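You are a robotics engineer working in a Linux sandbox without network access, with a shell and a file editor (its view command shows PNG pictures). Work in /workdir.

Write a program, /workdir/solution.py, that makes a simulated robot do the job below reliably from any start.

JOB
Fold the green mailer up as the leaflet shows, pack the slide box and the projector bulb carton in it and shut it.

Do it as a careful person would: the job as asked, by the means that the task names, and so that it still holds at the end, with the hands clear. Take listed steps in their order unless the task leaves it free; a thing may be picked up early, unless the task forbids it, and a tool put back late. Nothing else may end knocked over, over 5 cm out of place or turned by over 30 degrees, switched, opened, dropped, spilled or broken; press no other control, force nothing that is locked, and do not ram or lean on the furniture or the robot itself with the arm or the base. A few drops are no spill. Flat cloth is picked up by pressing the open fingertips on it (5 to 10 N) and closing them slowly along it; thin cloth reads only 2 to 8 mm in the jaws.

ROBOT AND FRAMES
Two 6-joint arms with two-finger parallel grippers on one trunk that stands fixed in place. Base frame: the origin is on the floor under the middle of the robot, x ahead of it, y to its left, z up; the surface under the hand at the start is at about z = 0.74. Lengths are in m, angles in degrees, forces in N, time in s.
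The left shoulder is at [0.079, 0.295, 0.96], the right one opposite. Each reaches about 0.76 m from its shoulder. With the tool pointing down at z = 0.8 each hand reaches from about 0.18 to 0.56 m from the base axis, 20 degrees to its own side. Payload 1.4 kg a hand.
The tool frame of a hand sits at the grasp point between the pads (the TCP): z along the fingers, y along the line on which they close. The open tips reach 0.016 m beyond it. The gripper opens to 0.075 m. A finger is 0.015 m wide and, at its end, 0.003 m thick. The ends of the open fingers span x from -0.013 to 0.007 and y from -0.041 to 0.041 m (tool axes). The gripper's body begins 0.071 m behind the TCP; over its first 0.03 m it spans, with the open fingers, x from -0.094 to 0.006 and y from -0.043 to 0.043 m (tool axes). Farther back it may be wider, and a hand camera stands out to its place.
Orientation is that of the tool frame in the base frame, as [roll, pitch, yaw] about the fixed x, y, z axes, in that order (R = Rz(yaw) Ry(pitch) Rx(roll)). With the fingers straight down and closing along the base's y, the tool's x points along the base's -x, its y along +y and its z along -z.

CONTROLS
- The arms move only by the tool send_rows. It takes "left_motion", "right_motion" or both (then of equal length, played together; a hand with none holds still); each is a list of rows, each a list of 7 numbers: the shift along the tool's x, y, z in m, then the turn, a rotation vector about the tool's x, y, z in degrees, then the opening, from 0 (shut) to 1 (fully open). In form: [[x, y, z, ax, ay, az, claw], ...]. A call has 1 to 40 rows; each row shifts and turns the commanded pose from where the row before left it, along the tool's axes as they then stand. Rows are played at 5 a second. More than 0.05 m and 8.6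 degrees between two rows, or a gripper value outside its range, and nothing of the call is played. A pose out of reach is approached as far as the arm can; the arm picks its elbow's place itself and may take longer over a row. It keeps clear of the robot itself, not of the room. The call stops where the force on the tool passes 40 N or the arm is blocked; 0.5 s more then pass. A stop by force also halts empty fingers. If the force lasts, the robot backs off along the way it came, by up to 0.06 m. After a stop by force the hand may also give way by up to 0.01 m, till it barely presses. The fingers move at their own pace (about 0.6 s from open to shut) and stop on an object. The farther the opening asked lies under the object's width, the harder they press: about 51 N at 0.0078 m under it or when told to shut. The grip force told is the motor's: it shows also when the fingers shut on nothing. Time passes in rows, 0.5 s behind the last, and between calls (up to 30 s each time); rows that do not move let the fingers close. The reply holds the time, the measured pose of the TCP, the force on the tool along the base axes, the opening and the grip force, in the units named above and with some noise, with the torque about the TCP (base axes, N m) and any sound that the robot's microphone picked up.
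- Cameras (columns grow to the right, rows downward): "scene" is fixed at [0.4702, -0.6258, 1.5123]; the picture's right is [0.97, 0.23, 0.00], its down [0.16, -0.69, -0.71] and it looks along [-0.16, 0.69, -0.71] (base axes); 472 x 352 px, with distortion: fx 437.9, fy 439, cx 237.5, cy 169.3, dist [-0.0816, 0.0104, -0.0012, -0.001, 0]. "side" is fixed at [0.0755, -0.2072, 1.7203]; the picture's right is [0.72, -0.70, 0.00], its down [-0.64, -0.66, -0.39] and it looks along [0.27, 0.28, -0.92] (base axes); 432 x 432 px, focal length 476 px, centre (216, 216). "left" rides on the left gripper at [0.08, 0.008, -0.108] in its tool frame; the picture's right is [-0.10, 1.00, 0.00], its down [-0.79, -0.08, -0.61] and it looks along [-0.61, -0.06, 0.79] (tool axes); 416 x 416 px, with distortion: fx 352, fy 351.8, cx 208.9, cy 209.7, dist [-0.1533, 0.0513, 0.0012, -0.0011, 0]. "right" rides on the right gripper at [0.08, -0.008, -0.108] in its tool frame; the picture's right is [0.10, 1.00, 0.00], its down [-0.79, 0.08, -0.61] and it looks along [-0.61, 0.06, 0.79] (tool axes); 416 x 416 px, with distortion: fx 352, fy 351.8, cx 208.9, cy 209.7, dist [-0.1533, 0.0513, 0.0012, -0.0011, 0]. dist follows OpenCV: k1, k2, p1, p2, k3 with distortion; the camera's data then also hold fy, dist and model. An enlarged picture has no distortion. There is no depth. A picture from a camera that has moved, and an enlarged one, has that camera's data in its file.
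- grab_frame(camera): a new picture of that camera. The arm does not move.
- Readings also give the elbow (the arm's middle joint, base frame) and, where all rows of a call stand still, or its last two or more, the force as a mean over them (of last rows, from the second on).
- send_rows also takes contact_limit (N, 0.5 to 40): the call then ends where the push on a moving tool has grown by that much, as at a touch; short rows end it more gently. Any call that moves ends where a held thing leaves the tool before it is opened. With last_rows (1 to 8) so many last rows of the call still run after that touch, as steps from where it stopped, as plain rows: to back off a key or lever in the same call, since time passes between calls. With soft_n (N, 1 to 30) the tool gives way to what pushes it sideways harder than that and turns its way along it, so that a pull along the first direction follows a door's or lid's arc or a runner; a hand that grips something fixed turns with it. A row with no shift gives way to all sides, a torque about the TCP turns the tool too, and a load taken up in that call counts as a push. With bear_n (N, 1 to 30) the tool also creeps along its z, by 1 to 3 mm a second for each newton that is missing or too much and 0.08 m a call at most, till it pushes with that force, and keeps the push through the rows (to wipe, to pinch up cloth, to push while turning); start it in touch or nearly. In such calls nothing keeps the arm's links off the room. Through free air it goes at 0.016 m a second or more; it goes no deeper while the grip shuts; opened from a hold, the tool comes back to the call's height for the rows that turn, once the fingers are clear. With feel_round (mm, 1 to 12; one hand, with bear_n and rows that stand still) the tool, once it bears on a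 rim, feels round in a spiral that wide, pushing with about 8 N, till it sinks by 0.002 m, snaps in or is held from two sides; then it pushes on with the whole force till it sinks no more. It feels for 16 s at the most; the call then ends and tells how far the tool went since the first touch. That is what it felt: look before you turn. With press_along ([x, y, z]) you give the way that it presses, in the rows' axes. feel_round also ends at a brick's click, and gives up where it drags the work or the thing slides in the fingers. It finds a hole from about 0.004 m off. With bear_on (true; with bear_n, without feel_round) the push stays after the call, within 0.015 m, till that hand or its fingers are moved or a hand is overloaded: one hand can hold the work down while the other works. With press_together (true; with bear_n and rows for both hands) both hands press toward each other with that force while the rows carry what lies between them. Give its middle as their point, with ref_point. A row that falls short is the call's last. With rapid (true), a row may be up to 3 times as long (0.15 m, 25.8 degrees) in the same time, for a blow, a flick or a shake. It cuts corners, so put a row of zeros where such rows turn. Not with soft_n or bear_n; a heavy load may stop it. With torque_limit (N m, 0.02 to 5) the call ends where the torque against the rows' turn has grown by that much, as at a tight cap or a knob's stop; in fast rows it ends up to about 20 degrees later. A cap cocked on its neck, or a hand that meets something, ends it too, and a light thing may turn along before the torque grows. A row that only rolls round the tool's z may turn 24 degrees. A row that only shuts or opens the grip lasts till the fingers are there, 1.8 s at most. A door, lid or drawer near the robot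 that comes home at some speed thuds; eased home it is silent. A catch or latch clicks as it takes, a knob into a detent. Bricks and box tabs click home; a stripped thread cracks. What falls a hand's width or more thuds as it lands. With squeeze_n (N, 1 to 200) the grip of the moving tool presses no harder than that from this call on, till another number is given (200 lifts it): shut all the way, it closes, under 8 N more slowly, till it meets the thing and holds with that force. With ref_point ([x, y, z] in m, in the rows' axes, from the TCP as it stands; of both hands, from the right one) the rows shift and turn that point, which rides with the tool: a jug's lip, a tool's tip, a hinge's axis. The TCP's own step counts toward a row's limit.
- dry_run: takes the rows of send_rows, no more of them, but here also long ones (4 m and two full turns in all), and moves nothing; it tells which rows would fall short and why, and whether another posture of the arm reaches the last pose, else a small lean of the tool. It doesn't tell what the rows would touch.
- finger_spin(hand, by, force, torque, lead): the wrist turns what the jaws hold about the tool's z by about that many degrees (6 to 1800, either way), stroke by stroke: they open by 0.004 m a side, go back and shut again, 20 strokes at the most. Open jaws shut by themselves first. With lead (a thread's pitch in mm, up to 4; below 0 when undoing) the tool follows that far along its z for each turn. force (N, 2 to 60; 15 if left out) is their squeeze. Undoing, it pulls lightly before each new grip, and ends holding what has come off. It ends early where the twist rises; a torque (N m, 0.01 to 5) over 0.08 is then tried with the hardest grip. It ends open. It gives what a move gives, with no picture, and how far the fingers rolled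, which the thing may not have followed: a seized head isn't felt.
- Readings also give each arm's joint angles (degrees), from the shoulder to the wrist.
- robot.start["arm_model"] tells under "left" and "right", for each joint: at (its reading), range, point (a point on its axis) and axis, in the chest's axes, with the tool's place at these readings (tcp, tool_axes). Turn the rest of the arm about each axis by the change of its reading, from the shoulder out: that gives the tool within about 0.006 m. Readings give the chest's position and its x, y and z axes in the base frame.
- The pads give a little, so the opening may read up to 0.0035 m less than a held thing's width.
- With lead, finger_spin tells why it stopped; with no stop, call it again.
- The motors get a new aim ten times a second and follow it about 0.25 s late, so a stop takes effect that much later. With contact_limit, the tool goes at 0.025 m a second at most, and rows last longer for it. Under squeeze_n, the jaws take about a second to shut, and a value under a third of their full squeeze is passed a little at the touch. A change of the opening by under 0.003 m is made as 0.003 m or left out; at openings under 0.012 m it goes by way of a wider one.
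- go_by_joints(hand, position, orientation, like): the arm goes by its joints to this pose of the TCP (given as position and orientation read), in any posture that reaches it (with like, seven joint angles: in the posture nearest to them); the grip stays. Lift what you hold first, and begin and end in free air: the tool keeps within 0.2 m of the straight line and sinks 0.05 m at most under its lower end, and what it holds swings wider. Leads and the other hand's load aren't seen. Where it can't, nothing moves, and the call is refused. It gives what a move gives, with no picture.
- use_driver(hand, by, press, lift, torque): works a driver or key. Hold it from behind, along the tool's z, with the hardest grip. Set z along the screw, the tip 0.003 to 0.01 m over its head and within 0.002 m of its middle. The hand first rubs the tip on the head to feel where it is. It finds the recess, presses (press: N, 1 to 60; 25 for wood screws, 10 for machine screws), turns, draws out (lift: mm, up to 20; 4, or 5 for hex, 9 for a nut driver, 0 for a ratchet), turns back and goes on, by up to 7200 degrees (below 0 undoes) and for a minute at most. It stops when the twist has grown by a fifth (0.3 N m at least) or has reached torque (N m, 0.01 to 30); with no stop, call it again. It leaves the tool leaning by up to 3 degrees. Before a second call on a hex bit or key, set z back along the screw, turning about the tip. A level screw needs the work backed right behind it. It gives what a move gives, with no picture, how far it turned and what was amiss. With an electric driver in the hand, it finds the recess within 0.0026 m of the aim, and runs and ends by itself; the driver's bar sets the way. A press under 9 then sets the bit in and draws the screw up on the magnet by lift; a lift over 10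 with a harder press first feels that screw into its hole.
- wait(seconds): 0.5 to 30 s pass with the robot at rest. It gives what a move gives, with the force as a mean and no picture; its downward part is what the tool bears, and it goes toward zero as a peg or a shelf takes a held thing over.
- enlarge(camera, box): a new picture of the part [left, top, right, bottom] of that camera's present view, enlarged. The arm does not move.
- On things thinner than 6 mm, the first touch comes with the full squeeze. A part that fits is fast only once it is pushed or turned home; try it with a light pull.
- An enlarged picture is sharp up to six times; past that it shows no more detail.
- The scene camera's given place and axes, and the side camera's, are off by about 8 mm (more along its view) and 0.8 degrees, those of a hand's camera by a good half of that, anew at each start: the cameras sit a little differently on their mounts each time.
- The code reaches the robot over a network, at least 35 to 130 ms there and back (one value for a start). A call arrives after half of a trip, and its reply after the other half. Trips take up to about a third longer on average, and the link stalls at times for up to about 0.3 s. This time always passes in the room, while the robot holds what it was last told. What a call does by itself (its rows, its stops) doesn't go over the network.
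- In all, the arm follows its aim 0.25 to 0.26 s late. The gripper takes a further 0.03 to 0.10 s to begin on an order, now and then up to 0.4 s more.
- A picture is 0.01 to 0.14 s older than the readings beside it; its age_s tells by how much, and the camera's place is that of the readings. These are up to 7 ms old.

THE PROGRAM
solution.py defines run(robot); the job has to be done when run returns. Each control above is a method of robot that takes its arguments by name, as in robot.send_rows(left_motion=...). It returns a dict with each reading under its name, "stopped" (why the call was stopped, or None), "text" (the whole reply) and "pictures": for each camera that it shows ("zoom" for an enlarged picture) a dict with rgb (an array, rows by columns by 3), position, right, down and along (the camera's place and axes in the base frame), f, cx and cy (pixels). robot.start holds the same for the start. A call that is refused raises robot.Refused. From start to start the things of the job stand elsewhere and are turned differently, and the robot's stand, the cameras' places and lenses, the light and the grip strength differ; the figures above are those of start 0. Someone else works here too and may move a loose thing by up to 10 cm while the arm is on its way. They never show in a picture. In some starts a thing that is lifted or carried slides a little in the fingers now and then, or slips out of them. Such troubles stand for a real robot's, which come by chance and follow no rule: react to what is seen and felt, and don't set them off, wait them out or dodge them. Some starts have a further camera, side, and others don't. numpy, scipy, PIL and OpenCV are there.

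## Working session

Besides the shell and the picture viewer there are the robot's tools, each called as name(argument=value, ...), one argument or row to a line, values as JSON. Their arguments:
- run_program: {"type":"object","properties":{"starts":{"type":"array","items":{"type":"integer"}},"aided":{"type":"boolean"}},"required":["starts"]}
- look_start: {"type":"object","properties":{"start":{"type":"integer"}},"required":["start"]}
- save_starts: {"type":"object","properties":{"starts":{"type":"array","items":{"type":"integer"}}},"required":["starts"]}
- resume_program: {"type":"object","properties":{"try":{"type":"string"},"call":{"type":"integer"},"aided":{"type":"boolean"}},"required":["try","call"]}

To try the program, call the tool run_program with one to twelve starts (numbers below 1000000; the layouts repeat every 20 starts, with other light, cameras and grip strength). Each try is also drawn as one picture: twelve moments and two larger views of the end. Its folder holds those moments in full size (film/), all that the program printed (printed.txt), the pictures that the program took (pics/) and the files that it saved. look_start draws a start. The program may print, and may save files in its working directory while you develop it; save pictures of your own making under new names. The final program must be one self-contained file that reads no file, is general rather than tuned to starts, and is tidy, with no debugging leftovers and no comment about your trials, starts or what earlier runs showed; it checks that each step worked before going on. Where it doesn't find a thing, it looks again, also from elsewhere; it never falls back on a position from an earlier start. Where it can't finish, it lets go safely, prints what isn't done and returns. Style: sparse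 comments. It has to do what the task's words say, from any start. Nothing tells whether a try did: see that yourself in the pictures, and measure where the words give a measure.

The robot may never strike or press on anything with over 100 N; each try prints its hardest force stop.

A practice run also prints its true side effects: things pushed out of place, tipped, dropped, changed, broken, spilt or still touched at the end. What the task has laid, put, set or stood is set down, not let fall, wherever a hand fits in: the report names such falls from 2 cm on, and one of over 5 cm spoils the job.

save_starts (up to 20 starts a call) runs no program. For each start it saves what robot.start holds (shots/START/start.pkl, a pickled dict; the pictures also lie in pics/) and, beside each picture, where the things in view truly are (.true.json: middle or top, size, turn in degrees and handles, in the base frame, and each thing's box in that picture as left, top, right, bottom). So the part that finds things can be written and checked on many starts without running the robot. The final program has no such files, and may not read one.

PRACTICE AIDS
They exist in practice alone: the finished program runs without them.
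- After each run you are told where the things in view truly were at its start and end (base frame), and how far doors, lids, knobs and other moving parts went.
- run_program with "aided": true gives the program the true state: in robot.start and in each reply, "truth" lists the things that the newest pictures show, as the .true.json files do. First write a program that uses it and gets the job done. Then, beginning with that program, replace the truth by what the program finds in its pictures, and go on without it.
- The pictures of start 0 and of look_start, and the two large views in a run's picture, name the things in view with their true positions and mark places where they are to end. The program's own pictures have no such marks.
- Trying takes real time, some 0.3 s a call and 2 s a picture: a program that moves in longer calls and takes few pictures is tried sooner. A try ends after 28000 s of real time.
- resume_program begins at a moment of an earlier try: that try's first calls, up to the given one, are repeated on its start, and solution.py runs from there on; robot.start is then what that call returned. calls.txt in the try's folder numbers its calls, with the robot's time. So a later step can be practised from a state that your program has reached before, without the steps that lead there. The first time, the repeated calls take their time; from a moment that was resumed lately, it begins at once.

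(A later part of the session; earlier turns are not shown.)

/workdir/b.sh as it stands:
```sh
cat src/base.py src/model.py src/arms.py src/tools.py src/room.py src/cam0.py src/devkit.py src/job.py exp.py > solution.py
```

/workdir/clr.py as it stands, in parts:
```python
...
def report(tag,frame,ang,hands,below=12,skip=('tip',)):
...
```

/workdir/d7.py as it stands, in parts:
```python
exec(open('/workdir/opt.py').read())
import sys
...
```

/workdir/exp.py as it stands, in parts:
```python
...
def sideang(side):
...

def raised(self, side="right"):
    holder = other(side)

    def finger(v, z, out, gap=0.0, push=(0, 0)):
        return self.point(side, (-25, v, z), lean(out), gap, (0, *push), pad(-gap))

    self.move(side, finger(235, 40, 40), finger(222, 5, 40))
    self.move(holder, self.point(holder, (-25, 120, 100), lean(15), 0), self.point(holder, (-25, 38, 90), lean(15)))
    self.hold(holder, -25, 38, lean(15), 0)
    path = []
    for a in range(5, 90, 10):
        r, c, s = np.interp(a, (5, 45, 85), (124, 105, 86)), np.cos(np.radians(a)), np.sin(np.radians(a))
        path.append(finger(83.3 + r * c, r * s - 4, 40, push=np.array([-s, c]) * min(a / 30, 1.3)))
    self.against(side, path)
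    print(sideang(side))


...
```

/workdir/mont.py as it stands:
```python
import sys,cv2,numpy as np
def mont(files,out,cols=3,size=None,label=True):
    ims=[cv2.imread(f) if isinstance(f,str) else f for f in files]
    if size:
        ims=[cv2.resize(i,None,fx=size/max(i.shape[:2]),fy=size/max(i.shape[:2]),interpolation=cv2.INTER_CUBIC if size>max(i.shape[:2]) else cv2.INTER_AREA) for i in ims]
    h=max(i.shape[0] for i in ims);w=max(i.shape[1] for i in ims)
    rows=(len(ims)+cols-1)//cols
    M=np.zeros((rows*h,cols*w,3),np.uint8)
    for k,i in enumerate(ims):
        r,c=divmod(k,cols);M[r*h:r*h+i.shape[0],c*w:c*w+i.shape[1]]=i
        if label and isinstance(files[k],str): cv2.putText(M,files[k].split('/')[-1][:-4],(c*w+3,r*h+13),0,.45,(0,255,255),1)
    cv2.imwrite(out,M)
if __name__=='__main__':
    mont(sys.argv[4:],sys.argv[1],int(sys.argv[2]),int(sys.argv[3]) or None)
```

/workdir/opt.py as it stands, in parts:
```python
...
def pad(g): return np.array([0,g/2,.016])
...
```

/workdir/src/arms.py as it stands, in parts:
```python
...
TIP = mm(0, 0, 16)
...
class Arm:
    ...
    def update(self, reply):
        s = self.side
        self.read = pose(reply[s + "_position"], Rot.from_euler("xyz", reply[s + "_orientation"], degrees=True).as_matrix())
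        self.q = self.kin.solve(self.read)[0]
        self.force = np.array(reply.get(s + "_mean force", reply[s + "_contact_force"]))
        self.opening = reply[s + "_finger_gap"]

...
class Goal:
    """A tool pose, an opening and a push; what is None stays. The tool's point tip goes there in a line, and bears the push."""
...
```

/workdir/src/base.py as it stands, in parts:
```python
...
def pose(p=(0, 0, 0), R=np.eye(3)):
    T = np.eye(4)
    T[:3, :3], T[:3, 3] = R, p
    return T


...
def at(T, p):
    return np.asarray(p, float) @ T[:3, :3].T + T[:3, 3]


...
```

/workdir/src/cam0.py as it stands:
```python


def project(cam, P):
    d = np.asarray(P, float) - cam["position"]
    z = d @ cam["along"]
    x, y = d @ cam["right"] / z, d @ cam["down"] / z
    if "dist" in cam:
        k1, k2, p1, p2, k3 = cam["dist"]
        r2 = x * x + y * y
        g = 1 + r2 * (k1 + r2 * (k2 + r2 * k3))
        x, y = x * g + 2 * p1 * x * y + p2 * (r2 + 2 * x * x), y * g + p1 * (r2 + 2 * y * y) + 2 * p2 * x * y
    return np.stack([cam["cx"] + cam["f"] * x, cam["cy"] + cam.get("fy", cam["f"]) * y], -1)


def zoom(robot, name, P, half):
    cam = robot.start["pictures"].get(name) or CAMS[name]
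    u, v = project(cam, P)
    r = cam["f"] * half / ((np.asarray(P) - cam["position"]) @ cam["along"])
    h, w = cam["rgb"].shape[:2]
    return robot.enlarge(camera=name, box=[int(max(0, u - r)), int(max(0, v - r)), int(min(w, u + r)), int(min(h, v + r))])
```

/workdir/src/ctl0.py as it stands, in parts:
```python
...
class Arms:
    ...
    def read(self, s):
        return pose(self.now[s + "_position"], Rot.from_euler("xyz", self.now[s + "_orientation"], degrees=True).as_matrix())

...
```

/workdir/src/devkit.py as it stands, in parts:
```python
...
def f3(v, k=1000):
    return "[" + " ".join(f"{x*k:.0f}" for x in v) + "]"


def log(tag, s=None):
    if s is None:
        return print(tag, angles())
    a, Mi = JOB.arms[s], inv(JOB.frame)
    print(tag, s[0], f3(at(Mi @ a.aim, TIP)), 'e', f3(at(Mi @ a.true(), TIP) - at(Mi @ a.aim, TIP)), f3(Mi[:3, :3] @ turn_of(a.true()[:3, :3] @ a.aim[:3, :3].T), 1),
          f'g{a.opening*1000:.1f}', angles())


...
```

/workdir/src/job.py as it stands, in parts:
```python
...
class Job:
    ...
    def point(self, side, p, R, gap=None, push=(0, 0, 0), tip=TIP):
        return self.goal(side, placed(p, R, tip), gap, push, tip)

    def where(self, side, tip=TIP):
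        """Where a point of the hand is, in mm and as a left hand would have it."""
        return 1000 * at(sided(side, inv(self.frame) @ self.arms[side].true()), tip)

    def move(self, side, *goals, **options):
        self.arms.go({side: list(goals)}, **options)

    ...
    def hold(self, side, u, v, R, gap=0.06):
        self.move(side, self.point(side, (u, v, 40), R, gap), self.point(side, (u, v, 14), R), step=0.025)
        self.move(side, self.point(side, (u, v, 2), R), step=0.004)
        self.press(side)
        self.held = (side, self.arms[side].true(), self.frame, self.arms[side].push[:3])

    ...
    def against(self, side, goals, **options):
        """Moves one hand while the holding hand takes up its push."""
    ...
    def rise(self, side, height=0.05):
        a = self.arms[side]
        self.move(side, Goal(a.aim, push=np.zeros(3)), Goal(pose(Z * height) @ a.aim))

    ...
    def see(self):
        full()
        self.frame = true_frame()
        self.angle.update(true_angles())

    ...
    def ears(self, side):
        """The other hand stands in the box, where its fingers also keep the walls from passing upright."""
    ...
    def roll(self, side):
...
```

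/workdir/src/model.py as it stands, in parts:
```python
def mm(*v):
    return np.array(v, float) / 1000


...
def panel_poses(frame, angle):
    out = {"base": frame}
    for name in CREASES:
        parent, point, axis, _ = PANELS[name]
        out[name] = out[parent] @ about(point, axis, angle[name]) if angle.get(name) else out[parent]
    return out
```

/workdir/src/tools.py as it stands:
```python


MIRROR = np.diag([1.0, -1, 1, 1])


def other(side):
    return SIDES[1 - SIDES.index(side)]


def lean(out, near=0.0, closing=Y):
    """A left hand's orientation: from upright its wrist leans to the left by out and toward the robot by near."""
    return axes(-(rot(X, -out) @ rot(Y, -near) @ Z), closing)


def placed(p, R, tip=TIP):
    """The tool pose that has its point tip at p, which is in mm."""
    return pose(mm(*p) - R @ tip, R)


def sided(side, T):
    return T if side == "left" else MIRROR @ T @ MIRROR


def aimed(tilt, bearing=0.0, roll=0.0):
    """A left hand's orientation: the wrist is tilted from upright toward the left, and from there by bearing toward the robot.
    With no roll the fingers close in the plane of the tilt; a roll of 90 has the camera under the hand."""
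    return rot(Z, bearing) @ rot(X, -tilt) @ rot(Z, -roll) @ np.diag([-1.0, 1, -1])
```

```bash
cd /workdir
cat clr.py; cat opt.py; cat d8.py
```

```text
import pickle
for f in ('base','model','arms'): exec(open(f'/workdir/src/{f}.py').read())
from scipy.spatial.distance import cdist
st=pickle.load(open('/workdir/shots/18/start.pkl','rb'))
K={s:Kin(st['arm_model'][s],np.array(st['chest position'])) for s in SIDES}
def line(a,b,r,step=8):
    a,b=np.array(a,float),np.array(b,float); n=max(2,int(np.linalg.norm(b-a)/step)+1)
    return np.c_[np.linspace(a,b,n),np.full(n,r)]
import functools
@functools.lru_cache(None)
def hand(gap,sign):
    P={}; f=[]; t0=[]
    for z,x0 in ((15,-5),(10,-11),(4,-17),(-3,-24),(-11,-32),(-20,-41),(-30,-52),(-40,-66),(-52,-96)):
        r=(2.5+.28*(16-z))/2
        for s in (1,-1): (t0 if z>5 else f).append(line([6-r,s*(gap/2+r),z],[x0+r,s*(gap/2+r),z],r))
    P['tip']=np.vstack(t0); P['finger']=np.vstack(f)
    w=max(44,gap/2+27)
    P['rail']=np.vstack([line([-91,y,z],[-1,y,z],7,10) for y in np.linspace(-37,37,7) for z in (-67,-81)]+[line([-91,s*(w-5),-65],[-1,s*(w-5),-65],5,10) for s in (1,-1)])
    P['box']=line([-85,-5,-97],[-85,5,-97],12)
    P['cyl']=line([-44,0,-100],[-44,0,-170],29,15)
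    P['cam']=np.vstack([line([-15,0,-122],[80,8*sign,-122],6),line([88,8*sign,-121],[88,8*sign,-121],18)])
    return {k:v/1000 for k,v in P.items()}
def body(s,T,gap):
    k=K[s]; q,m=k.solve(T); F,p,a=k.chain(q)
    P={n:np.c_[at(T,v[:,:3]),v[:,3]] for n,v in hand(round(gap*1000),1 if s=='left' else -1).items()}
    w=at(T,[-.044,0,-.166])
    P['m5']=line(w*1e3,(w+a[4]*.042)*1e3,30,15)/1e3
    P['j4']=line(p[3]*1e3,p[4]*1e3,32,15)/1e3
    P['fore']=line(p[2]*1e3,p[3]*1e3,32,15)/1e3
    return P,q,m
def poly_d(Q,O):
    A,B=O,np.roll(O,-1,0); E=B-A; D=Q[:,None]-A
    t=np.clip((D*E).sum(2)/(E*E).sum(1),0,1); d=np.linalg.norm(D-t[...,None]*E,axis=2).min(1)
    c=((A[:,1]>Q[:,1:])!=(B[:,1]>Q[:,1:]))&(Q[:,:1]<A[:,0]+(Q[:,1:]-A[:,1])*E[:,0]/np.where(E[:,1]==0,1e-12,E[:,1]))
    return np.where(c.sum(1)%2,0,d)
def dists(P,frame,ang):
    out={}; names=list(P); S=np.vstack([P[n] for n in names]); idx=np.cumsum([0]+[len(P[n]) for n in names[:-1]])
    def put(k,d):
        for n,v in zip(names,np.minimum.reduceat(d-S[:,3],idx)): out[n,k]=v*1000
    for k,T in panel_poses(frame,ang).items():
        if abs(T[2,2]-1)<1e-6 and T[2,3]<.742: continue
        Q=at(inv(T),S[:,:3]); put(k,np.hypot(poly_d(Q[:,:2],PANELS[k][3]),Q[:,2])-HALF)
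    put('table',S[:,2]-.743)
    d=np.maximum(np.array([-1,-1,.80])-S[:,:3],S[:,:3]-[.16,1,.89]); put('plate',np.linalg.norm(np.maximum(d,0),axis=1)+np.minimum(d.max(1),0))
    return out
def report(tag,frame,ang,hands,below=12,skip=('tip',)):
    B={}; s=tag
    for side,(T,gap) in hands.items():
        P,q,m=body(side,T,gap); B[side]=P; d=dists(P,frame,ang)
        s+=f" | {side[0]} q{q.round().astype(int).tolist()} sp{m:.0f} "+" ".join(f"{a}/{b.replace('left ','L').replace('right ','R')}:{v:.0f}" for (a,b),v in sorted(d.items(),key=lambda kv:kv[1]) if v<below and a not in skip)
    if len(B)==2:
        d={(i,j):(cdist(a[:,:3],b[:,:3])-a[:,3:]-b[:,3]).min()*1000 for i,a in B['left'].items() for j,b in B['right'].items()}
        k=min(d,key=d.get); s+=f" | LR {k[0]}/{k[1]}:{d[k]:.0f}"
    print(s)
exec(open('/workdir/clr.py').read()); exec(open('/workdir/src/tools.py').read())
from scipy.optimize import minimize
def pad(g): return np.array([0,g/2,.016])
def score(par,p,ang,gap,tip,frames,ok,side='left',full=False):
    R=aimed(*par); worst=1e9; why=None
    for i,M in enumerate(frames):
        T=M@sided(side,placed(p,R,tip))
        if i==0:
            P,q,m=body(side,T,gap); d=dists(P,M,ang)
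            for (a,b),v in d.items():
                if a=='tip' and b!='table' and not b.endswith('wing'): continue
                if a in('finger','tip') and b in ok: v+=ok[b]
                if v<worst: worst,why=v,(a,b)
        else: q,m=K[side].solve(T)
        if m<worst: worst,why=m,('ik',i,q.round().astype(int).tolist())
    return (worst,why) if full else -worst
def best(p,ang,gap,tip,frames,ok,starts,cap=12,side='left'):
    out=[]
    for s in starts:
        f=lambda x:max(score(x,p,ang,gap,tip,frames,ok,side),-cap)+.01*np.abs(x-s).sum()
        r=minimize(f,s,method='Nelder-Mead',options=dict(initial_simplex=np.array(s)+np.r_[[[0,0,0]],np.eye(3)*12],maxfev=90))
        out.append((r.fun,r.x))
    x=min(out,key=lambda o:o[0])[1]; w,why=score(x,p,ang,gap,tip,frames,ok,side,True)
    return f"{x.round().astype(int).tolist()} {w:.0f} {why}"
def behind(th,r,v,off=5):
    c,s=np.cos(np.radians(th)),np.sin(np.radians(th))
    return (51.7+r*c+off*s,v,r*s-off*c)
exec(open('/workdir/d7.py').read().split("if __name__")[0].replace("r=22,e=37","r=18,e=33"))
for wall,S1,S2,opts in (('back',[{'back':66,'front':72},{'back':80,'front':85}],None,((36,(30,50,75,75),(-8,-8,0,21)),(39,(45,55,75,75),(-5,-5,0,18)))),
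      ('front',[{'back':64,'front':68,'left back ear':97},{'back':80,'front':85,'left back ear':97}],None,((36,(70,)*4,(10,10,3,-10)),))):
  for out,yaws,tilts in opts:
    print(wall,out,yaws,tilts)
    for phi in (-25,10,30,45,60,90,120,150,170):
        near=np.interp(phi,(0,45,100,160),tilts); yaw=np.interp(phi,(0,45,100,160),yaws)
        R=rot(X,-out)@rot(Y,-near)@rot(Z,yaw)@lean(0)
        print('  ',ev(R,wall,phi,'left',S1),end='')
    print()
    T=M@placed(ear_point(wall,S1[0],170),R)
    for v,ln in ((45,12),(50,10),(40,18)):
      report('',M,{'back':79,'front':84,'right back ear':100,'right front ear':100},{'right':(M@sided('right',placed((-2,v,2),lean(ln,0,X))),.075),'left':(T,0)},6,('tip',))
```

```bash
cd /workdir && cat > d9.py <<'E'
exec(open('/workdir/opt.py').read())
M=pose([.40,-.01,.7415])
def P(side,p,R,tip=TIP): return M@sided(side,placed(p,R,tip))
E={'back':62,'front':69,'left back ear':97,'left front ear':97,'right back ear':90,'right front ear':90}
report('old10',M,E,{'left':(P('left',(-25,38,2),lean(10)),0),'right':(P('right',(-25,50,15),lean(0),pad(-.039)),.039)},0)
report('old15',M,E,{'left':(P('left',(-25,38,2),lean(15)),0),'right':(P('right',(-25,50,15),lean(0),pad(-.039)),.039)},0)
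E.update(back=88,front=88)
for side in ('right','left'):
  h=other(side)
  H=(P(h,(-5,35,2),lean(25,0,X)),.036)
  if side=='left': E.update({'right outer':90,'right top':90,'right inner':90,'left back ear':97})
  for (v,z,out,gap),A in (((222,6,40,0),(0,0,19)),((160,70,40,0),(35,10,35)),((84,84,15,.07),(85,5,25)),((68,80,15,.06),(94,12,35)),((58,62,10,.05),(94,50,45)),((55,44,4,.036),(92,70,70)),((58,32,0,.028),(90,80,80)),((75,30,0,.01),(90,90,90))):
    a=dict(E); a.update(dict(zip([side+' outer',side+' top',side+' inner'],A)))
    report(str((v,z)),M,a,{side:(P(side,(-22,v,z),lean(out,24),pad(-gap)),gap),h:H},7)
E
OMP_NUM_THREADS=1 python3 d9.py
```

```text
old10 | l q[34, 48, 90, 37, 82, 34] sp51  | r q[32, 45, 91, 44, 90, 32] sp44  | LR rail/rail:32
old15 | l q[32, 46, 94, 32, 77, 33] sp56 finger/Lback ear:-4 finger/Lfront ear:-2 | r q[32, 45, 91, 44, 90, 32] sp44  | LR rail/rail:40
(222, 6) | r q[-8, 28, 140, -13, 50, -9] sp35 finger/table:7 | l q[35, 42, 101, 22, 70, -52] sp66 j4/tuck:-1 m5/tuck:-1 finger/Lfront ear:6 finger/Lback ear:6 | LR finger/rail:209
(160, 70) | r q[5, 13, 141, -7, 56, 5] sp34  | l q[35, 42, 101, 22, 70, -52] sp66 j4/tuck:-1 m5/tuck:-1 finger/Lfront ear:6 finger/Lback ear:6 | LR finger/tip:137
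(84, 84) | r q[24, 13, 128, 11, 87, 22] sp47 finger/Rinner:0 | l q[35, 42, 101, 22, 70, -52] sp66 j4/tuck:-1 m5/tuck:-1 finger/Lfront ear:6 finger/Lback ear:6 | LR finger/finger:57
(68, 80) | r q[28, 15, 126, 10, 89, 25] sp49 finger/Rinner:4 | l q[35, 42, 101, 22, 70, -52] sp66 j4/tuck:-1 m5/tuck:-1 finger/Lfront ear:6 finger/Rinner:6 finger/Lback ear:6 | LR finger/finger:40
(58, 62) | r q[32, 20, 123, 12, 95, 29] sp52 finger/Rinner:1 | l q[35, 42, 101, 22, 70, -52] sp66 j4/tuck:-1 m5/tuck:-1 finger/Lfront ear:6 finger/Lback ear:6 | LR finger/finger:26
(55, 44) | r q[36, 25, 119, 14, 101, 33] sp56 finger/Rinner:4 | l q[35, 42, 101, 22, 70, -52] sp66 j4/tuck:-1 m5/tuck:-1 finger/Lfront ear:6 finger/Lback ear:6 | LR rail/rail:15
(58, 32) | r q[38, 28, 117, 16, 104, 35] sp58 finger/Router:1 finger/Rtop:1 finger/Rfront ear:5 | l q[35, 42, 101, 22, 70, -52] sp66 j4/tuck:-1 m5/tuck:-1 finger/Lfront ear:6 finger/Lback ear:6 | LR finger/rail:9
(75, 30) | r q[36, 27, 119, 14, 104, 34] sp56 finger/Rinner:-0 finger/Rtop:-0 finger/Router:0 finger/Rfront ear:3 | l q[35, 42, 101, 22, 70, -52] sp66 j4/tuck:-1 m5/tuck:-1 finger/Lfront ear:6 finger/Lback ear:6 | LR finger/rail:15
(222, 6) | l q[-4, 28, 141, -17, 52, -4] sp34 finger/table:7 | r q[33, 40, 104, 22, 69, -54] sp64 j4/tuck:-2 finger/Rtop:5 finger/Rinner:5 rail/Rtop:6 rail/Rinner:6 | LR rail/finger:209
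(160, 70) | l q[9, 14, 141, -9, 59, 9] sp34  | r q[33, 40, 104, 22, 69, -54] sp64 j4/tuck:-2 finger/Rtop:5 finger/Rinner:5 rail/Rtop:6 rail/Rinner:6 | LR tip/finger:137
(84, 84) | l q[27, 15, 126, 11, 89, 25] sp49 finger/Linner:0 | r q[33, 40, 104, 22, 69, -54] sp64 j4/tuck:-2 finger/Rtop:5 finger/Rinner:5 rail/Rtop:6 rail/Rinner:6 | LR finger/finger:57
(68, 80) | l q[31, 17, 124, 11, 90, 28] sp51 finger/Linner:4 | r q[33, 40, 104, 22, 69, -54] sp64 j4/tuck:-2 finger/Rtop:5 finger/Rinner:5 rail/Rtop:6 rail/Rinner:6 finger/Linner:6 | LR finger/finger:40
(58, 62) | l q[35, 22, 120, 13, 96, 32] sp55 finger/Linner:1 | r q[33, 40, 104, 22, 69, -54] sp64 j4/tuck:-2 finger/Rtop:5 finger/Rinner:5 rail/Rtop:6 rail/Rinner:6 | LR finger/finger:26
(55, 44) | l q[38, 27, 116, 16, 102, 35] sp59 finger/Linner:4 | r q[33, 40, 104, 22, 69, -54] sp64 j4/tuck:-2 finger/Rtop:5 finger/Rinner:5 rail/Rtop:6 rail/Rinner:6 | LR rail/rail:15
(58, 32) | l q[40, 30, 113, 18, 105, 37] sp62 finger/Louter:1 finger/Ltop:1 finger/Lfront ear:7 | r q[33, 40, 104, 22, 69, -54] sp64 j4/tuck:-2 finger/Rtop:5 finger/Rinner:5 rail/Rtop:6 rail/Rinner:6 | LR rail/finger:9
(75, 30) | l q[39, 29, 115, 17, 105, 36] sp60 finger/Lfront ear:-1 finger/Linner:-0 finger/Ltop:-0 finger/Louter:0 | r q[33, 40, 104, 22, 69, -54] sp64 j4/tuck:-2 finger/Rtop:5 finger/Rinner:5 rail/Rtop:6 rail/Rinner:6 | LR rail/finger:15
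```

```bash
cd /workdir && python3 - <<'E'
s=open('exp.py').read()
i=s.index('def raised')
s=s[:i]+'''def plumb(self, side="left"):
    self.move("right", self.point("right", (-20, 200, 100), lean(20)))
    self.see()
    for wall, end, r, d, near in (("back", 1, 30, 33, 40), ("front", -1, 35, 30, 20)):
        ear, first = f"{side} {wall} ear", self.angle[wall]

        def grip(a, up=0, gap=None, push=0):
            T = panel_poses(np.eye(4), {wall: a, f"left {wall} ear": self.angle[ear]})[f"left {wall} ear"]
            R = lean(0, near - end * (90 - a))
            return self.point(side, 1000 * at(T, mm(end * (51.7 + r), 80 + d, 0)) - up * R[:, 2], R, gap, (0, 0, -push))

        self.move(side, grip(first, 70, 0.026), grip(first))
        self.move(side, Goal(gap=0), rest=6, squeeze_n=10)
        RB.grab_frame(camera=side)
        log('pinched', side)
        self.move(side, grip(first, push=4), grip(94, push=7), rest=3, turn=4)
        RB.grab_frame(camera=side)
        log('up', side)
        self.move(side, grip(86, push=0), rest=2, turn=2)
        RB.grab_frame(camera=side)
        log('eased', side)
        self.move(side, Goal(gap=0.016), grip(86, 60), squeeze_n=200)
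        self.see()
        log('free', side)


def raised(self, side="right"):
    holder = other(side)

    def finger(v, z, out, gap=0.0, push=(0, 0)):
        return self.point(side, (-22, v, z), lean(out, 24), gap, (0, *push), pad(-gap))

    self.move(side, finger(235, 40, 40), finger(222, 7, 40))
    self.move(holder, self.point(holder, (-22, 60, 100), lean(15, 24), 0), self.point(holder, (-22, 34, 90), lean(15, 24)))
    self.hold(holder, -15, 34, lean(15, 24), 0)
    path = []
    for a in range(5, 90, 10):
        r, c, s = np.interp(a, (5, 45, 85), (124, 105, 86)), np.cos(np.radians(a)), np.sin(np.radians(a))
        path.append(finger(83.3 + r * c, r * s - 3, 40, push=np.array([-s, c]) * min(a / 30, 1.3)))
    self.against(side, path)
    self.against(side, [finger(84, 84, 15, 0.07, (-1.5, 0))], rest=3)
    self.see()
    log('raised', side)


def rolled(self, side="right"):
    def finger(v, z, out, gap=0.0, push=(0, 0)):
        return self.point(side, (-22, v, z), lean(out, 24), gap, (0, *push), pad(-gap))

    for v, z, out, gap, f in ((76, 81, 15, 0.07, (-2, 0)), (68, 80, 15, 0.06, (-4, -2)), (64, 76, 12, 0.055, (-4, -4)), (61, 68, 10, 0.05, (-2, -5)), (58, 56, 8, 0.042, (0, -4)),
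                              (56, 44, 4, 0.036, (1, -2)), (58, 32, 0, 0.03, (0, 0))):
        self.against(side, [finger(v, z, out, gap, f)], rest=2)
        print(sideang(side), f3(self.where(side, pad(-gap)), 1), end=' | ')
    self.move(side, finger(66, 30, 0, 0.019), step=0.004, rest=3, squeeze_n=20)
    print(sideang(side))
    self.move(side, finger(75, 30, 0, 0.01), step=0.004, rest=4)
    print(sideang(side))
    self.move(side, Goal(gap=0), rest=5)
    print(sideang(side))
    self.move(side, Goal(gap=0.03), rest=5)
    print(sideang(side))
    self.see()
    log('end', side)


Job.rolled, Job.raised, Job.plumb = rolled, raised, plumb
Job.STAGES = Job.STAGES[:-1] + ["plumb", "raised", "rolled"]
'''
open('exp.py','w').write(s)
E
sh b.sh
```

```text
(no output)
```

resume_program(
  try="065_start18",
  call=210,
  aided=true,
)

```text
start 18: the program ran to its end; ended at 418 s after 69 calls; force stops 0; side effects: ml box is still touched; picture: runs/071_start18/film.png
truly, at the start (base frame, m): green mailer middle [0.336, -0.103, 0.741], turned -91.0 degrees; slide box middle [0.49, 0.253, 0.749], turned -8.0 degrees; green mailer inside top [0.34, -0.103, 0.743], turned -91.0 degrees; projector bulb carton middle [0.543, -0.367, 0.749], turned -74.0 degrees; pump strainer middle [0.375, 0.65, 0.904], turned -90.0 degrees; pump housing middle [0.384, 0.642, 0.869], turned -90.0 degrees; pump gasket middle [0.375, 0.65, 0.841], turned -90.0 degrees; scrap tray middle [0.45, 0.415, 0.754], turned -90.0 degrees; worn impeller middle [0.27, 0.46, 0.753], turned -90.0 degrees; pump motor middle [0.375, 0.65, 0.828], turned -90.0 degrees; knurled panel nut middle [0.26, -0.551, 0.755], turned -90.0 degrees; knurled panel nut middle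 [0.26, -0.609, 0.755], turned -90.0 degrees; cartridge fuse middle [0.321, -0.58, 0.761], turned -90.0 degrees; cartridge fuse middle [0.369, -0.58, 0.761], turned -90.0 degrees; fuse parts board middle [0.35, -0.58, 0.752], turned -90.0 degrees; main plug middle [0.44, -0.58, 0.772], turned -90.0 degrees
truly, at the end (base frame, m): green mailer middle [0.402, -0.028, 0.741], turned -93.0 degrees; slide box middle [0.461, 0.286, 0.749], turned -1.0 degrees; projector bulb carton middle [0.543, -0.367, 0.749], turned -74.0 degrees; green mailer right front ear middle [0.365, -0.107, 0.776], turned to 89.3 degrees (shut 90.0, open 0.0); green mailer left front ear middle [0.372, 0.053, 0.775], turned to 90.3 degrees (shut 90.0, open 0.0); green mailer front wall middle [0.346, -0.026, 0.773], turned to 81.6 degrees (shut 90.0, open 0.0); green mailer right outer wall middle [0.397, -0.143, 0.75], turned to 15.2 degrees (shut 90.0, open 0.0); green mailer right back ear middle [0.433, -0.109, 0.776], turned to 92.3 degrees (shut 90.0, open 0.0); green mailer right inner wall middle [0.396, -0.172, 0.792], turned to 82.4 degrees (shut 90.0, open 0.0); green mailer left back ear middle [0.44, 0.051, 0.776], turned to 88.5 degrees (shut 90.0, open 0.0); green mailer right wall top middle [0.395, -0.177, 0.76], turned to 7.8 degrees (shut 90.0, open 0.0); green mailer back wall middle [0.459, -0.031, 0.774], turned to 79.6 degrees (shut 90.0, open 0.0); green mailer left outer wall middle [0.407, 0.088, 0.742], turned to 0.6 degrees (shut 90.0, open 0.0); green mailer left wall top middle [0.409, 0.123, 0.742], turned to -0.0 degrees (shut 90.0, open 0.0); green mailer right lid wing middle [0.471, -0.127, 0.854], turned to 0.1 degrees (shut 90.0, open 0.0); green mailer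 lid middle [0.475, -0.032, 0.854], turned to -0.8 degrees (shut 90.0, open 0.0)
truly, parts that move: green mailer right inner wall turns from 90 (shut) to 0 (open) degrees: 19.2 at the start, 19.1 to 143.9 on the way, 82.4 at the end; green mailer right wall top turns from 90 (shut) to 0 (open) degrees: -0.2 at the start, -0.2 to 23.8 on the way, 7.8 at the end; green mailer right outer wall turns from 90 (shut) to 0 (open) degrees: 0 at the start, 0 to 47.1 on the way, 15.2 at the end; green mailer right front ear turns from 90 (shut) to 0 (open) degrees: 97.3 at the start, 83.8 to 97.3 on the way, 89.3 at the end; green mailer right back ear turns from 90 (shut) to 0 (open) degrees: 92.7 at the start, 92.3 to 92.7 on the way, 92.3 at the end; green mailer left inner wall turns from 90 (shut) to 0 (open) degrees: 0 at the start, 0 to 0 on the way, 0 at the end; green mailer left wall top turns from 90 (shut) to 0 (open) degrees: -0 at the start, -0 to -0 on the way, -0 at the end; green mailer left front ear turns from 90 (shut) to 0 (open) degrees: 97.3 at the start, 90.2 to 97.3 on the way, 90.3 at the end
pinched l [37 76 42] e [-2 2 -1] [-0 0 -0] g2.3 ba=63 fr=69 Lbaea=89 Lfrea=97 Lliwi=-1 li=-2 Rin=19 | [0.403, -0.021, 0.742] y-2 t1
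up l [17 76 28] e [0 -3 4] [-1 -0 -0] g2.7 ba=93 fr=69 Lbaea=88 Lfrea=97 Lliwi=-1 li=-1 Rin=19 | [0.403, -0.021, 0.742] y-2 t0
eased l [21 76 32] e [-0 0 6] [-0 -1 0] g2.7 ba=83 fr=69 Lbaea=88 Lfrea=97 Lliwi=-1 li=-1 Rin=19 | [0.404, -0.022, 0.744] y-2 t3
free l [-14 86 81] e [1 -0 2] [-0 0 -0] g15.7 ba=80 fr=69 Lbaea=88 Lfrea=97 Lliwi=-1 li=-1 Rin=19 | [0.403, -0.022, 0.741] y-2 t0
pinched l [-36 76 43] e [-0 0 0] [-0 -0 -0] g2.6 ba=80 fr=70 Lbaea=88 Lfrea=91 Lliwi=-1 Lou=1 Rin=19 | [0.402, -0.029, 0.742] y-2 t0
up l [-20 76 33] e [-1 1 -2] [-0 0 0] g2.7 ba=80 fr=93 Lbaea=88 Lfrea=90 Lliwi=-1 Lou=1 Rin=19 | [0.402, -0.028, 0.742] y-2 t0
eased l [-24 76 37] e [-1 1 0] [0 0 -0] g2.7 ba=80 fr=84 Lbaea=88 Lfrea=90 Lliwi=-1 Lou=1 Rin=19 | [0.402, -0.028, 0.742] y-3 t0
free l [-49 81 92] e [-1 2 1] [-0 -0 -0] g15.7 fr=84 Lbaea=88 Lfrea=90 Lliwi=-1 li=-1 Rfrea=97 Rin=19 | [0.402, -0.028, 0.741] y-3 t0
== plumb done at call 240, t=384
raised r [-19 -118 76] e [0 6 2] [1 -0 1] g70.0 ba=80 fr=84 Lbaea=88 Lfrea=90 Rbaea=92 Rfrea=97 Rin=53 Rou=25 Rto=10 | [0.402, -0.028, 0.741] y-3 t0
== raised done at call 252, t=398
26 14 58 [-21 71 83] | 34 19 78 [-22 57 84] | 34 20 87 [-20 56 76] | 23 19 102 [-25 65 60] | 18 20 115 [-25 70 47] | 18 19 128 [-25 71 37] | 19 17 140 [-24 64 31] | 20 16 144
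20 16 144
15 8 82
15 8 82
end r [-22 -80 30] e [-1 4 0] [1 -0 0] g29.5 ba=80 fr=82 Lbaea=88 Lfrea=90 Rbaea=92 Rfrea=89 Rin=82 Rou=15 Rto=8 | [0.402, -0.028, 0.741] y-3 t0
== rolled done at call 279, t=418
```

```bash
cd /workdir && ls runs/071_start18/film runs/071_start18/pics | head -70 | tr '\n' ' '; sed -n 236,256p runs/071_start18/calls.txt | cut -c1-150; python3 mont.py v/a.png 4 400 $(ls runs/071_start18/pics/*.png | sed -n 15,22p)
```

```text
runs/071_start18/film: 00_352s.png 01_352s.png 02_372s.png 03_372s.png 04_372s.png 05_392s.png 06_392s.png 07_414s.png 08_414s.png 09_414s.png 10_418s.png 11_418s.png  runs/071_start18/pics: 258_side.json 258_side.png 259_left.json 259_left.png 260_right.json 260_right.png 261_zoom.json 261_zoom.png 264_left.json 264_left.png 266_left.json 266_left.png 268_left.json 268_left.png 270_side.json 270_side.png 271_left.json 271_left.png 272_right.json 272_right.png 273_zoom.json 273_zoom.png 277_left.json 277_left.png 279_left.json 279_left.png 281_left.json 281_left.png 283_side.json 283_side.png 284_left.json 284_left.png 285_right.json 285_right.png 286_zoom.json 286_zoom.png 296_side.json 296_side.png 297_left.json 297_left.png 298_right.json 298_right.png 299_zoom.json 299_zoom.png 302_side.json 302_side.png 304_side.json 304_side.png 306_side.json 306_side.png 308_side.json 308_side.png 310_side.json 310_side.png 312_side.json 236 382.4 s grab_frame
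237 382.5 s grab_frame
238 382.7 s grab_frame
239 382.8 s enlarge
240 384.0 s wait
241 386.1 s send_rows
242 387.3 s send_rows
243 389.2 s send_rows
244 390.4 s send_rows
245 391.9 s send_rows
246 394.3 s send_rows
247 396.4 s send_rows
248 396.5 s grab_frame
249 396.6 s grab_frame
250 396.8 s grab_frame
251 396.9 s enlarge
252 398.1 s wait
253 399.3 s send_rows
254 399.4 s grab_frame
255 400.7 s send_rows
256 400.8 s grab_frame
```

View /workdir/v/a.png

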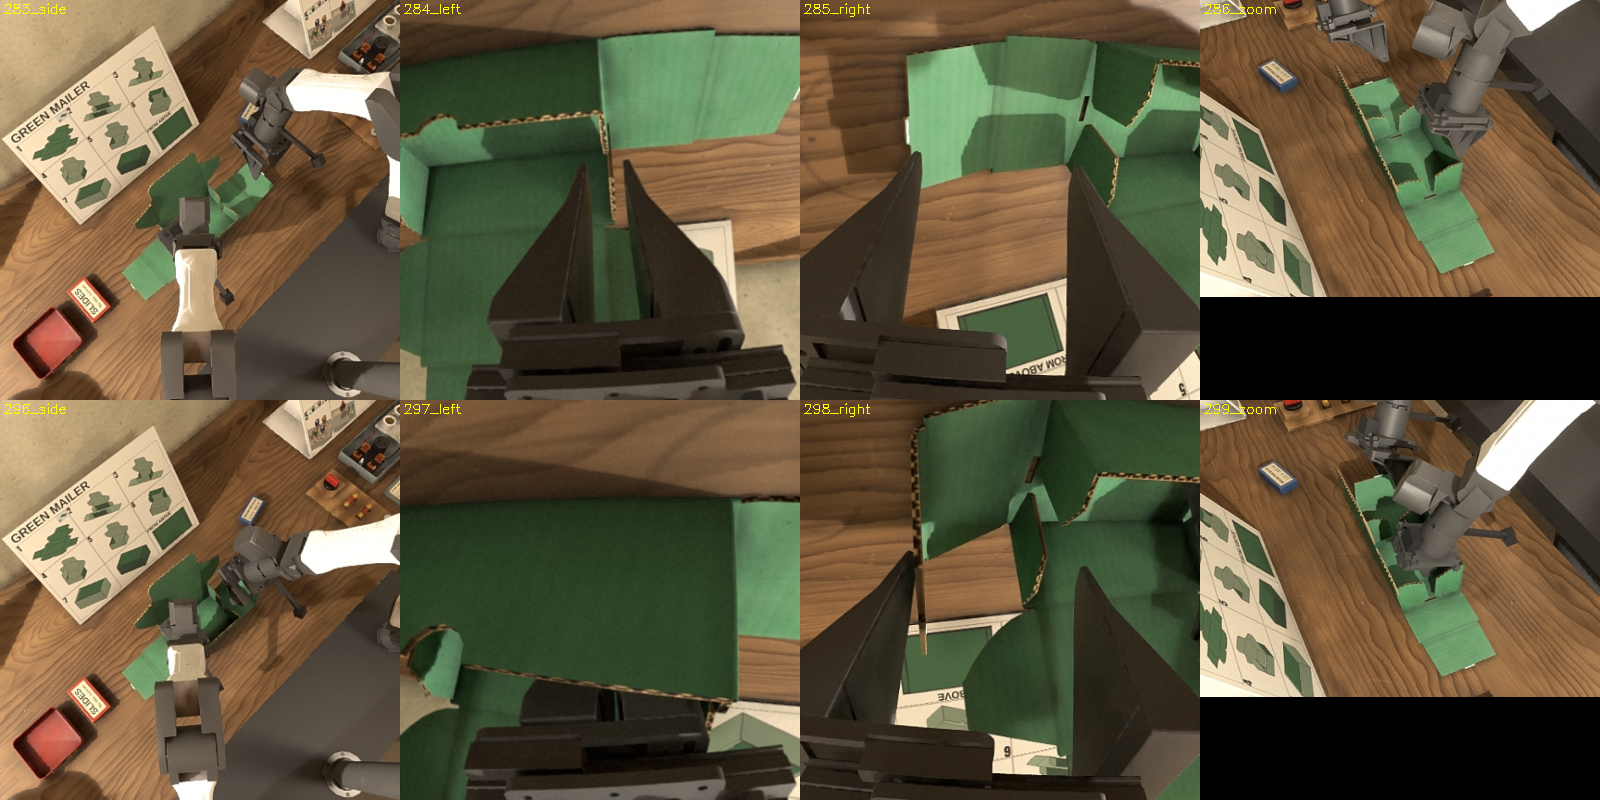

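```bash
cd /workdir && python3 - <<'E'
s=open('exp.py').read()
s=s.replace("""    self.against(side, path)
    self.against(side, [finger(84, 84, 15, 0.07, (-1.5, 0))], rest=3)
""","""    for g in path:
        self.against(side, [g])
        RB.grab_frame(camera=side)
        print(sideang(side), f3(self.where(side), 1), round(self.arms[side].opening, 3), end=' | ')
    self.against(side, [finger(84, 84, 15, 0.07, (-1.5, 0))], rest=3)
""").replace('["plumb", "raised", "rolled"]','["plumb", "raised"]')
open('exp.py','w').write(s)
E
sh b.sh
```

```text
(no output)
```

resume_program(
  try="071_start18",
  call=240,
  aided=true,
)

```text
start 18: the program ran to its end; ended at 406 s after 38 calls; force stops 0; side effects: ml box is still touched; ml box right inner is still touched; picture: runs/072_start18/film.png
truly, at the start (base frame, m): green mailer middle [0.336, -0.103, 0.741], turned -91.0 degrees; slide box middle [0.49, 0.253, 0.749], turned -8.0 degrees; green mailer inside top [0.34, -0.103, 0.743], turned -91.0 degrees; projector bulb carton middle [0.543, -0.367, 0.749], turned -74.0 degrees; pump strainer middle [0.375, 0.65, 0.904], turned -90.0 degrees; pump housing middle [0.384, 0.642, 0.869], turned -90.0 degrees; pump gasket middle [0.375, 0.65, 0.841], turned -90.0 degrees; scrap tray middle [0.45, 0.415, 0.754], turned -90.0 degrees; worn impeller middle [0.27, 0.46, 0.753], turned -90.0 degrees; pump motor middle [0.375, 0.65, 0.828], turned -90.0 degrees; knurled panel nut middle [0.26, -0.551, 0.755], turned -90.0 degrees; knurled panel nut middle [0.26, -0.609, 0.755], turned -90.0 degrees; cartridge fuse middle [0.321, -0.58, 0.761], turned -90.0 degrees; cartridge fuse middle [0.369, -0.58, 0.761], turned -90.0 degrees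; fuse parts board middle [0.35, -0.58, 0.752], turned -90.0 degrees; main plug middle [0.44, -0.58, 0.772], turned -90.0 degrees
truly, at the end (base frame, m): green mailer middle [0.402, -0.028, 0.741], turned -93.0 degrees; slide box middle [0.461, 0.286, 0.749], turned -1.0 degrees; projector bulb carton middle [0.543, -0.367, 0.749], turned -74.0 degrees; green mailer right inner wall middle [0.397, -0.135, 0.809], turned to 87.5 degrees (shut 90.0, open 0.0); green mailer left front ear middle [0.374, 0.053, 0.775], turned to 90.3 degrees (shut 90.0, open 0.0); green mailer front wall middle [0.347, -0.026, 0.773], turned to 84.5 degrees (shut 90.0, open 0.0); green mailer right wall top middle [0.396, -0.16, 0.79], turned to 16.0 degrees (shut 90.0, open 0.0); green mailer left back ear middle [0.44, 0.051, 0.776], turned to 88.5 degrees (shut 90.0, open 0.0); green mailer right front ear middle [0.367, -0.104, 0.775], turned to 96.9 degrees (shut 90.0, open 0.0); green mailer right outer wall middle [0.397, -0.135, 0.764], turned to 43.8 degrees (shut 90.0, open 0.0); green mailer back wall middle [0.459, -0.031, 0.774], turned to 79.6 degrees (shut 90.0, open 0.0); green mailer left outer wall middle [0.407, 0.088, 0.742], turned to 0.6 degrees (shut 90.0, open 0.0); green mailer right back ear middle [0.433, -0.109, 0.776], turned to 92.3 degrees (shut 90.0, open 0.0); green mailer right lid wing middle [0.471, -0.127, 0.854], turned to 0.1 degrees (shut 90.0, open 0.0); green mailer left wall top middle [0.409, 0.124, 0.742], turned to -0.0 degrees (shut 90.0, open 0.0); green mailer lid middle [0.475, -0.031, 0.854], turned to -0.8 degrees (shut 90.0, open 0.0)
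truly, parts that move: green mailer right inner wall turns from 90 (shut) to 0 (open) degrees: 19.2 at the start, 19.1 to 87.5 on the way, 87.5 at the end; green mailer right wall top turns from 90 (shut) to 0 (open) degrees: -0.2 at the start, -0.2 to 18.2 on the way, 16 at the end; green mailer right outer wall turns from 90 (shut) to 0 (open) degrees: 0 at the start, 0 to 47.3 on the way, 43.8 at the end; green mailer right front ear turns from 90 (shut) to 0 (open) degrees: 97.3 at the start, 96.9 to 97.3 on the way, 96.9 at the end; green mailer right back ear turns from 90 (shut) to 0 (open) degrees: 92.7 at the start, 92.3 to 92.7 on the way, 92.3 at the end; green mailer left inner wall turns from 90 (shut) to 0 (open) degrees: 0 at the start, 0 to 0 on the way, 0 at the end; green mailer left wall top turns from 90 (shut) to 0 (open) degrees: -0 at the start, -0 to -0 on the way, -0 at the end; green mailer left front ear turns from 90 (shut) to 0 (open) degrees: 97.3 at the start, 90.2 to 97.3 on the way, 90.3 at the end
0 0 19 [-22 210 7] 0.0 | 2 5 29 [-23 201 26] 0.0 | 7 9 36 [-24 189 45] 0.0 | 12 12 42 [-24 174 60] 0.0 | 21 13 43 [-23 158 73] 0.0 | 23 14 49 [-23 148 77] 0.0 | 30 18 61 [-22 128 82] 0.0 | 40 18 70 [-20 105 87] 0.0 | 47 18 78 [-20 88 85] 0.0 | raised r [-19 -118 76] e [-1 7 2] [2 -0 1] g69.8 ba=80 fr=84 Lbaea=88 Lfrea=90 Rbaea=92 Rfrea=97 Rin=87 Rou=44 Rto=16 | [0.402, -0.028, 0.741] y-3 t0
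== raised done at call 278, t=406
```

```bash
cd /workdir && python3 mont.py v/a.png 5 300 $(ls runs/072_start18/pics/*right.png | head -10)
```

```text
(no output)
```

View /workdir/v/a.png

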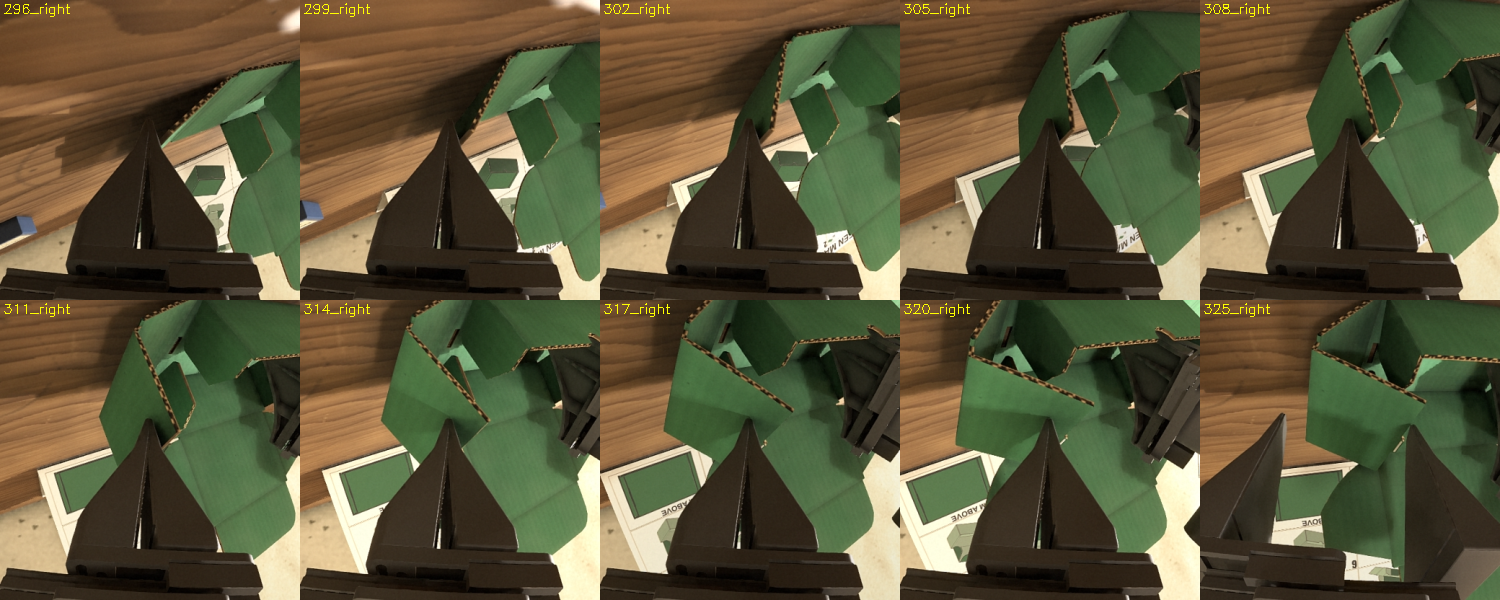

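```bash
cd /workdir && python3 - <<'E'
s=open('exp.py').read()
i=s.index('    path = []\n    for a in range(5, 90, 10)'); j=s.index('def rolled')
s=s[:i]+'''
    def arc(a, r, force=0.0):
        c, s = np.cos(np.radians(a)), np.sin(np.radians(a))
        return finger(83.3 + r * c, r * s - 3, 40, push=np.array([-s, c]) * force)

    self.against(side, [arc(a, np.interp(a, (5, 35), (125, 116)), min(a / 30, 1.2)) for a in range(5, 106, 10)])
    print(sideang(side))
    self.against(side, [arc(80, 116), arc(55, 112), arc(40, 100), arc(40, 88)])
    print(sideang(side))
    self.against(side, [arc(a, 88, 1) for a in (55, 70, 85)])
    print(sideang(side))
    self.against(side, [finger(84, 84, 15, 0.07, (-1.5, 0))], rest=3)
    self.see()
    log('raised', side)


'''+s[j:]
s=s.replace('["plumb", "raised"]','["plumb", "raised", "rolled"]')
open('exp.py','w').write(s)
E
sh b.sh
```

```text
(no output)
```

resume_program(
  try="071_start18",
  call=240,
  aided=true,
)

```text
start 18: the program ran to its end; ended at 422 s after 44 calls; force stops 0; side effects: ml box is still touched; ml box right inner is still touched; picture: runs/073_start18/film.png
truly, at the start (base frame, m): green mailer middle [0.336, -0.103, 0.741], turned -91.0 degrees; slide box middle [0.49, 0.253, 0.749], turned -8.0 degrees; green mailer inside top [0.34, -0.103, 0.743], turned -91.0 degrees; projector bulb carton middle [0.543, -0.367, 0.749], turned -74.0 degrees; pump strainer middle [0.375, 0.65, 0.904], turned -90.0 degrees; pump housing middle [0.384, 0.642, 0.869], turned -90.0 degrees; pump gasket middle [0.375, 0.65, 0.841], turned -90.0 degrees; scrap tray middle [0.45, 0.415, 0.754], turned -90.0 degrees; worn impeller middle [0.27, 0.46, 0.753], turned -90.0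 degrees; pump motor middle [0.375, 0.65, 0.828], turned -90.0 degrees; knurled panel nut middle [0.26, -0.551, 0.755], turned -90.0 degrees; knurled panel nut middle [0.26, -0.609, 0.755], turned -90.0 degrees; cartridge fuse middle [0.321, -0.58, 0.761], turned -90.0 degrees; cartridge fuse middle [0.369, -0.58, 0.761], turned -90.0 degrees; fuse parts board middle [0.35, -0.58, 0.752], turned -90.0 degrees; main plug middle [0.44, -0.58, 0.772], turned -90.0 degrees
truly, at the end (base frame, m): green mailer middle [0.402, -0.028, 0.741], turned -93.0 degrees; slide box middle [0.461, 0.286, 0.749], turned -1.0 degrees; projector bulb carton middle [0.543, -0.367, 0.749], turned -74.0 degrees; green mailer right front ear middle [0.366, -0.107, 0.775], turned to 89.3 degrees (shut 90.0, open 0.0); green mailer right inner wall middle [0.399, -0.096, 0.78], turned to 99.0 degrees (shut 90.0, open 0.0); green mailer right outer wall middle [0.398, -0.112, 0.774], turned to 89.0 degrees (shut 90.0, open 0.0); green mailer right wall top middle [0.398, -0.11, 0.808], turned to 62.8 degrees (shut 90.0, open 0.0); green mailer left front ear middle [0.373, 0.053, 0.775], turned to 90.3 degrees (shut 90.0, open 0.0); green mailer front wall middle [0.347, -0.026, 0.773], turned to 83.3 degrees (shut 90.0, open 0.0); green mailer right back ear middle [0.433, -0.11, 0.776], turned to 89.2 degrees (shut 90.0, open 0.0); green mailer left back ear middle [0.44, 0.051, 0.776], turned to 88.5 degrees (shut 90.0, open 0.0); green mailer back wall middle [0.459, -0.031, 0.774], turned to 80.3 degrees (shut 90.0, open 0.0); green mailer left outer wall middle [0.407, 0.088, 0.742], turned to 0.6 degrees (shut 90.0, open 0.0); green mailer right lid wing middle [0.469, -0.127, 0.854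], turned to 0.1 degrees (shut 90.0, open 0.0); green mailer left wall top middle [0.409, 0.123, 0.742], turned to -0.0 degrees (shut 90.0, open 0.0); green mailer lid middle [0.473, -0.031, 0.855], turned to -0.8 degrees (shut 90.0, open 0.0)
truly, parts that move: green mailer left front ear turns from 90 (shut) to 0 (open) degrees: 90.3 at the start, 90.3 to 90.3 on the way, 90.3 at the end; green mailer right inner wall turns from 90 (shut) to 0 (open) degrees: 19.1 at the start, 19.1 to 111.4 on the way, 99 at the end; green mailer front wall turns from 90 (shut) to 0 (open) degrees: 84.5 at the start, 83.3 to 84.5 on the way, 83.3 at the end; green mailer left back ear turns from 90 (shut) to 0 (open) degrees: 88.5 at the start, 88.5 to 88.5 on the way, 88.5 at the end; green mailer left outer wall turns from 90 (shut) to 0 (open) degrees: 0.6 at the start, 0.6 to 0.6 on the way, 0.6 at the end; green mailer right wall top turns from 90 (shut) to 0 (open) degrees: -0.2 at the start, -0.2 to 77 on the way, 62.8 at the end; green mailer left lid wing turns from 90 (shut) to 0 (open) degrees: -1.1 at the start, -1.1 to -1.1 on the way, -1.1 at the end; green mailer right lid wing turns from 90 (shut) to 0 (open) degrees: 0.1 at the start, 0.1 to 0.1 on the way, 0.1 at the end
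88 9 34
41 1 21
81 2 21
raised r [-19 -118 76] e [1 6 2] [2 -1 1] g69.8 ba=80 fr=84 Lbaea=88 Lfrea=90 Rbaea=92 Rfrea=97 Rin=22 Rou=89 Rto=3 | [0.402, -0.028, 0.741] y-3 t0
== raised done at call 257, t=402
91 8 29 [-22 71 85] | 92 15 38 [-21 65 81] | 93 32 39 [-20 61 76] | 92 67 36 [-19 58 68] | 92 73 44 [-18 54 62] | 88 77 64 [-18 52 47] | 88 75 74 [-17 52 37] | 89 75 90
90 69 107
90 69 111
89 63 99
end r [-22 -80 30] e [6 5 4] [1 -1 0] g30.0 ba=80 fr=83 Lbaea=88 Lfrea=90 Rbaea=89 Rfrea=89 Rin=99 Rou=89 Rto=63 | [0.402, -0.028, 0.741] y-3 t0
== rolled done at call 284, t=422
```

```bash
cd /workdir && cat >> exp.py <<'E'


def seat(self, side="right"):
    R = lean(0, 24)
    self.move(side, self.point(side, (-22, 80, 45), R, 0.03))
    self.move(side, Goal(gap=0), rest=6, squeeze_n=14)
    print(sideang(side), self.arms[side].opening)
    self.move(side, self.point(side, (-22, 80, 30), R, 0, (0, 0, -18)), rest=2)
    print(sideang(side), f3(self.where(side), 1), self.arms[side].opening)
    self.move(side, Goal(gap=0.016, push=0 * Z), rest=3, squeeze_n=200)
    print(sideang(side))
    self.move(side, Goal(gap=0.04), rest=3)
    print(sideang(side))


def stamp(self, side="right"):
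    R = lean(0, 15)
    self.move(side, self.point(side, (-22, 80, 90), lean(0, 24)), self.point(side, (-15, 80, 90), R, 0))
    print(sideang(side))
    self.move(side, self.point(side, (-15, 78, 70), R), step=0.004)
    for f in (5, 10, 15, 22):
        self.move(side, Goal(push=-f * Z), rest=2)
        print(f, sideang(side), f3(self.where(side), 1))
    self.rise(side, 0.05)
    self.see()
    log('stamped', side)


Job.seat, Job.stamp = seat, stamp
Job.STAGES += ["seat", "stamp"]
E
sh b.sh
```

```text
(no output)
```

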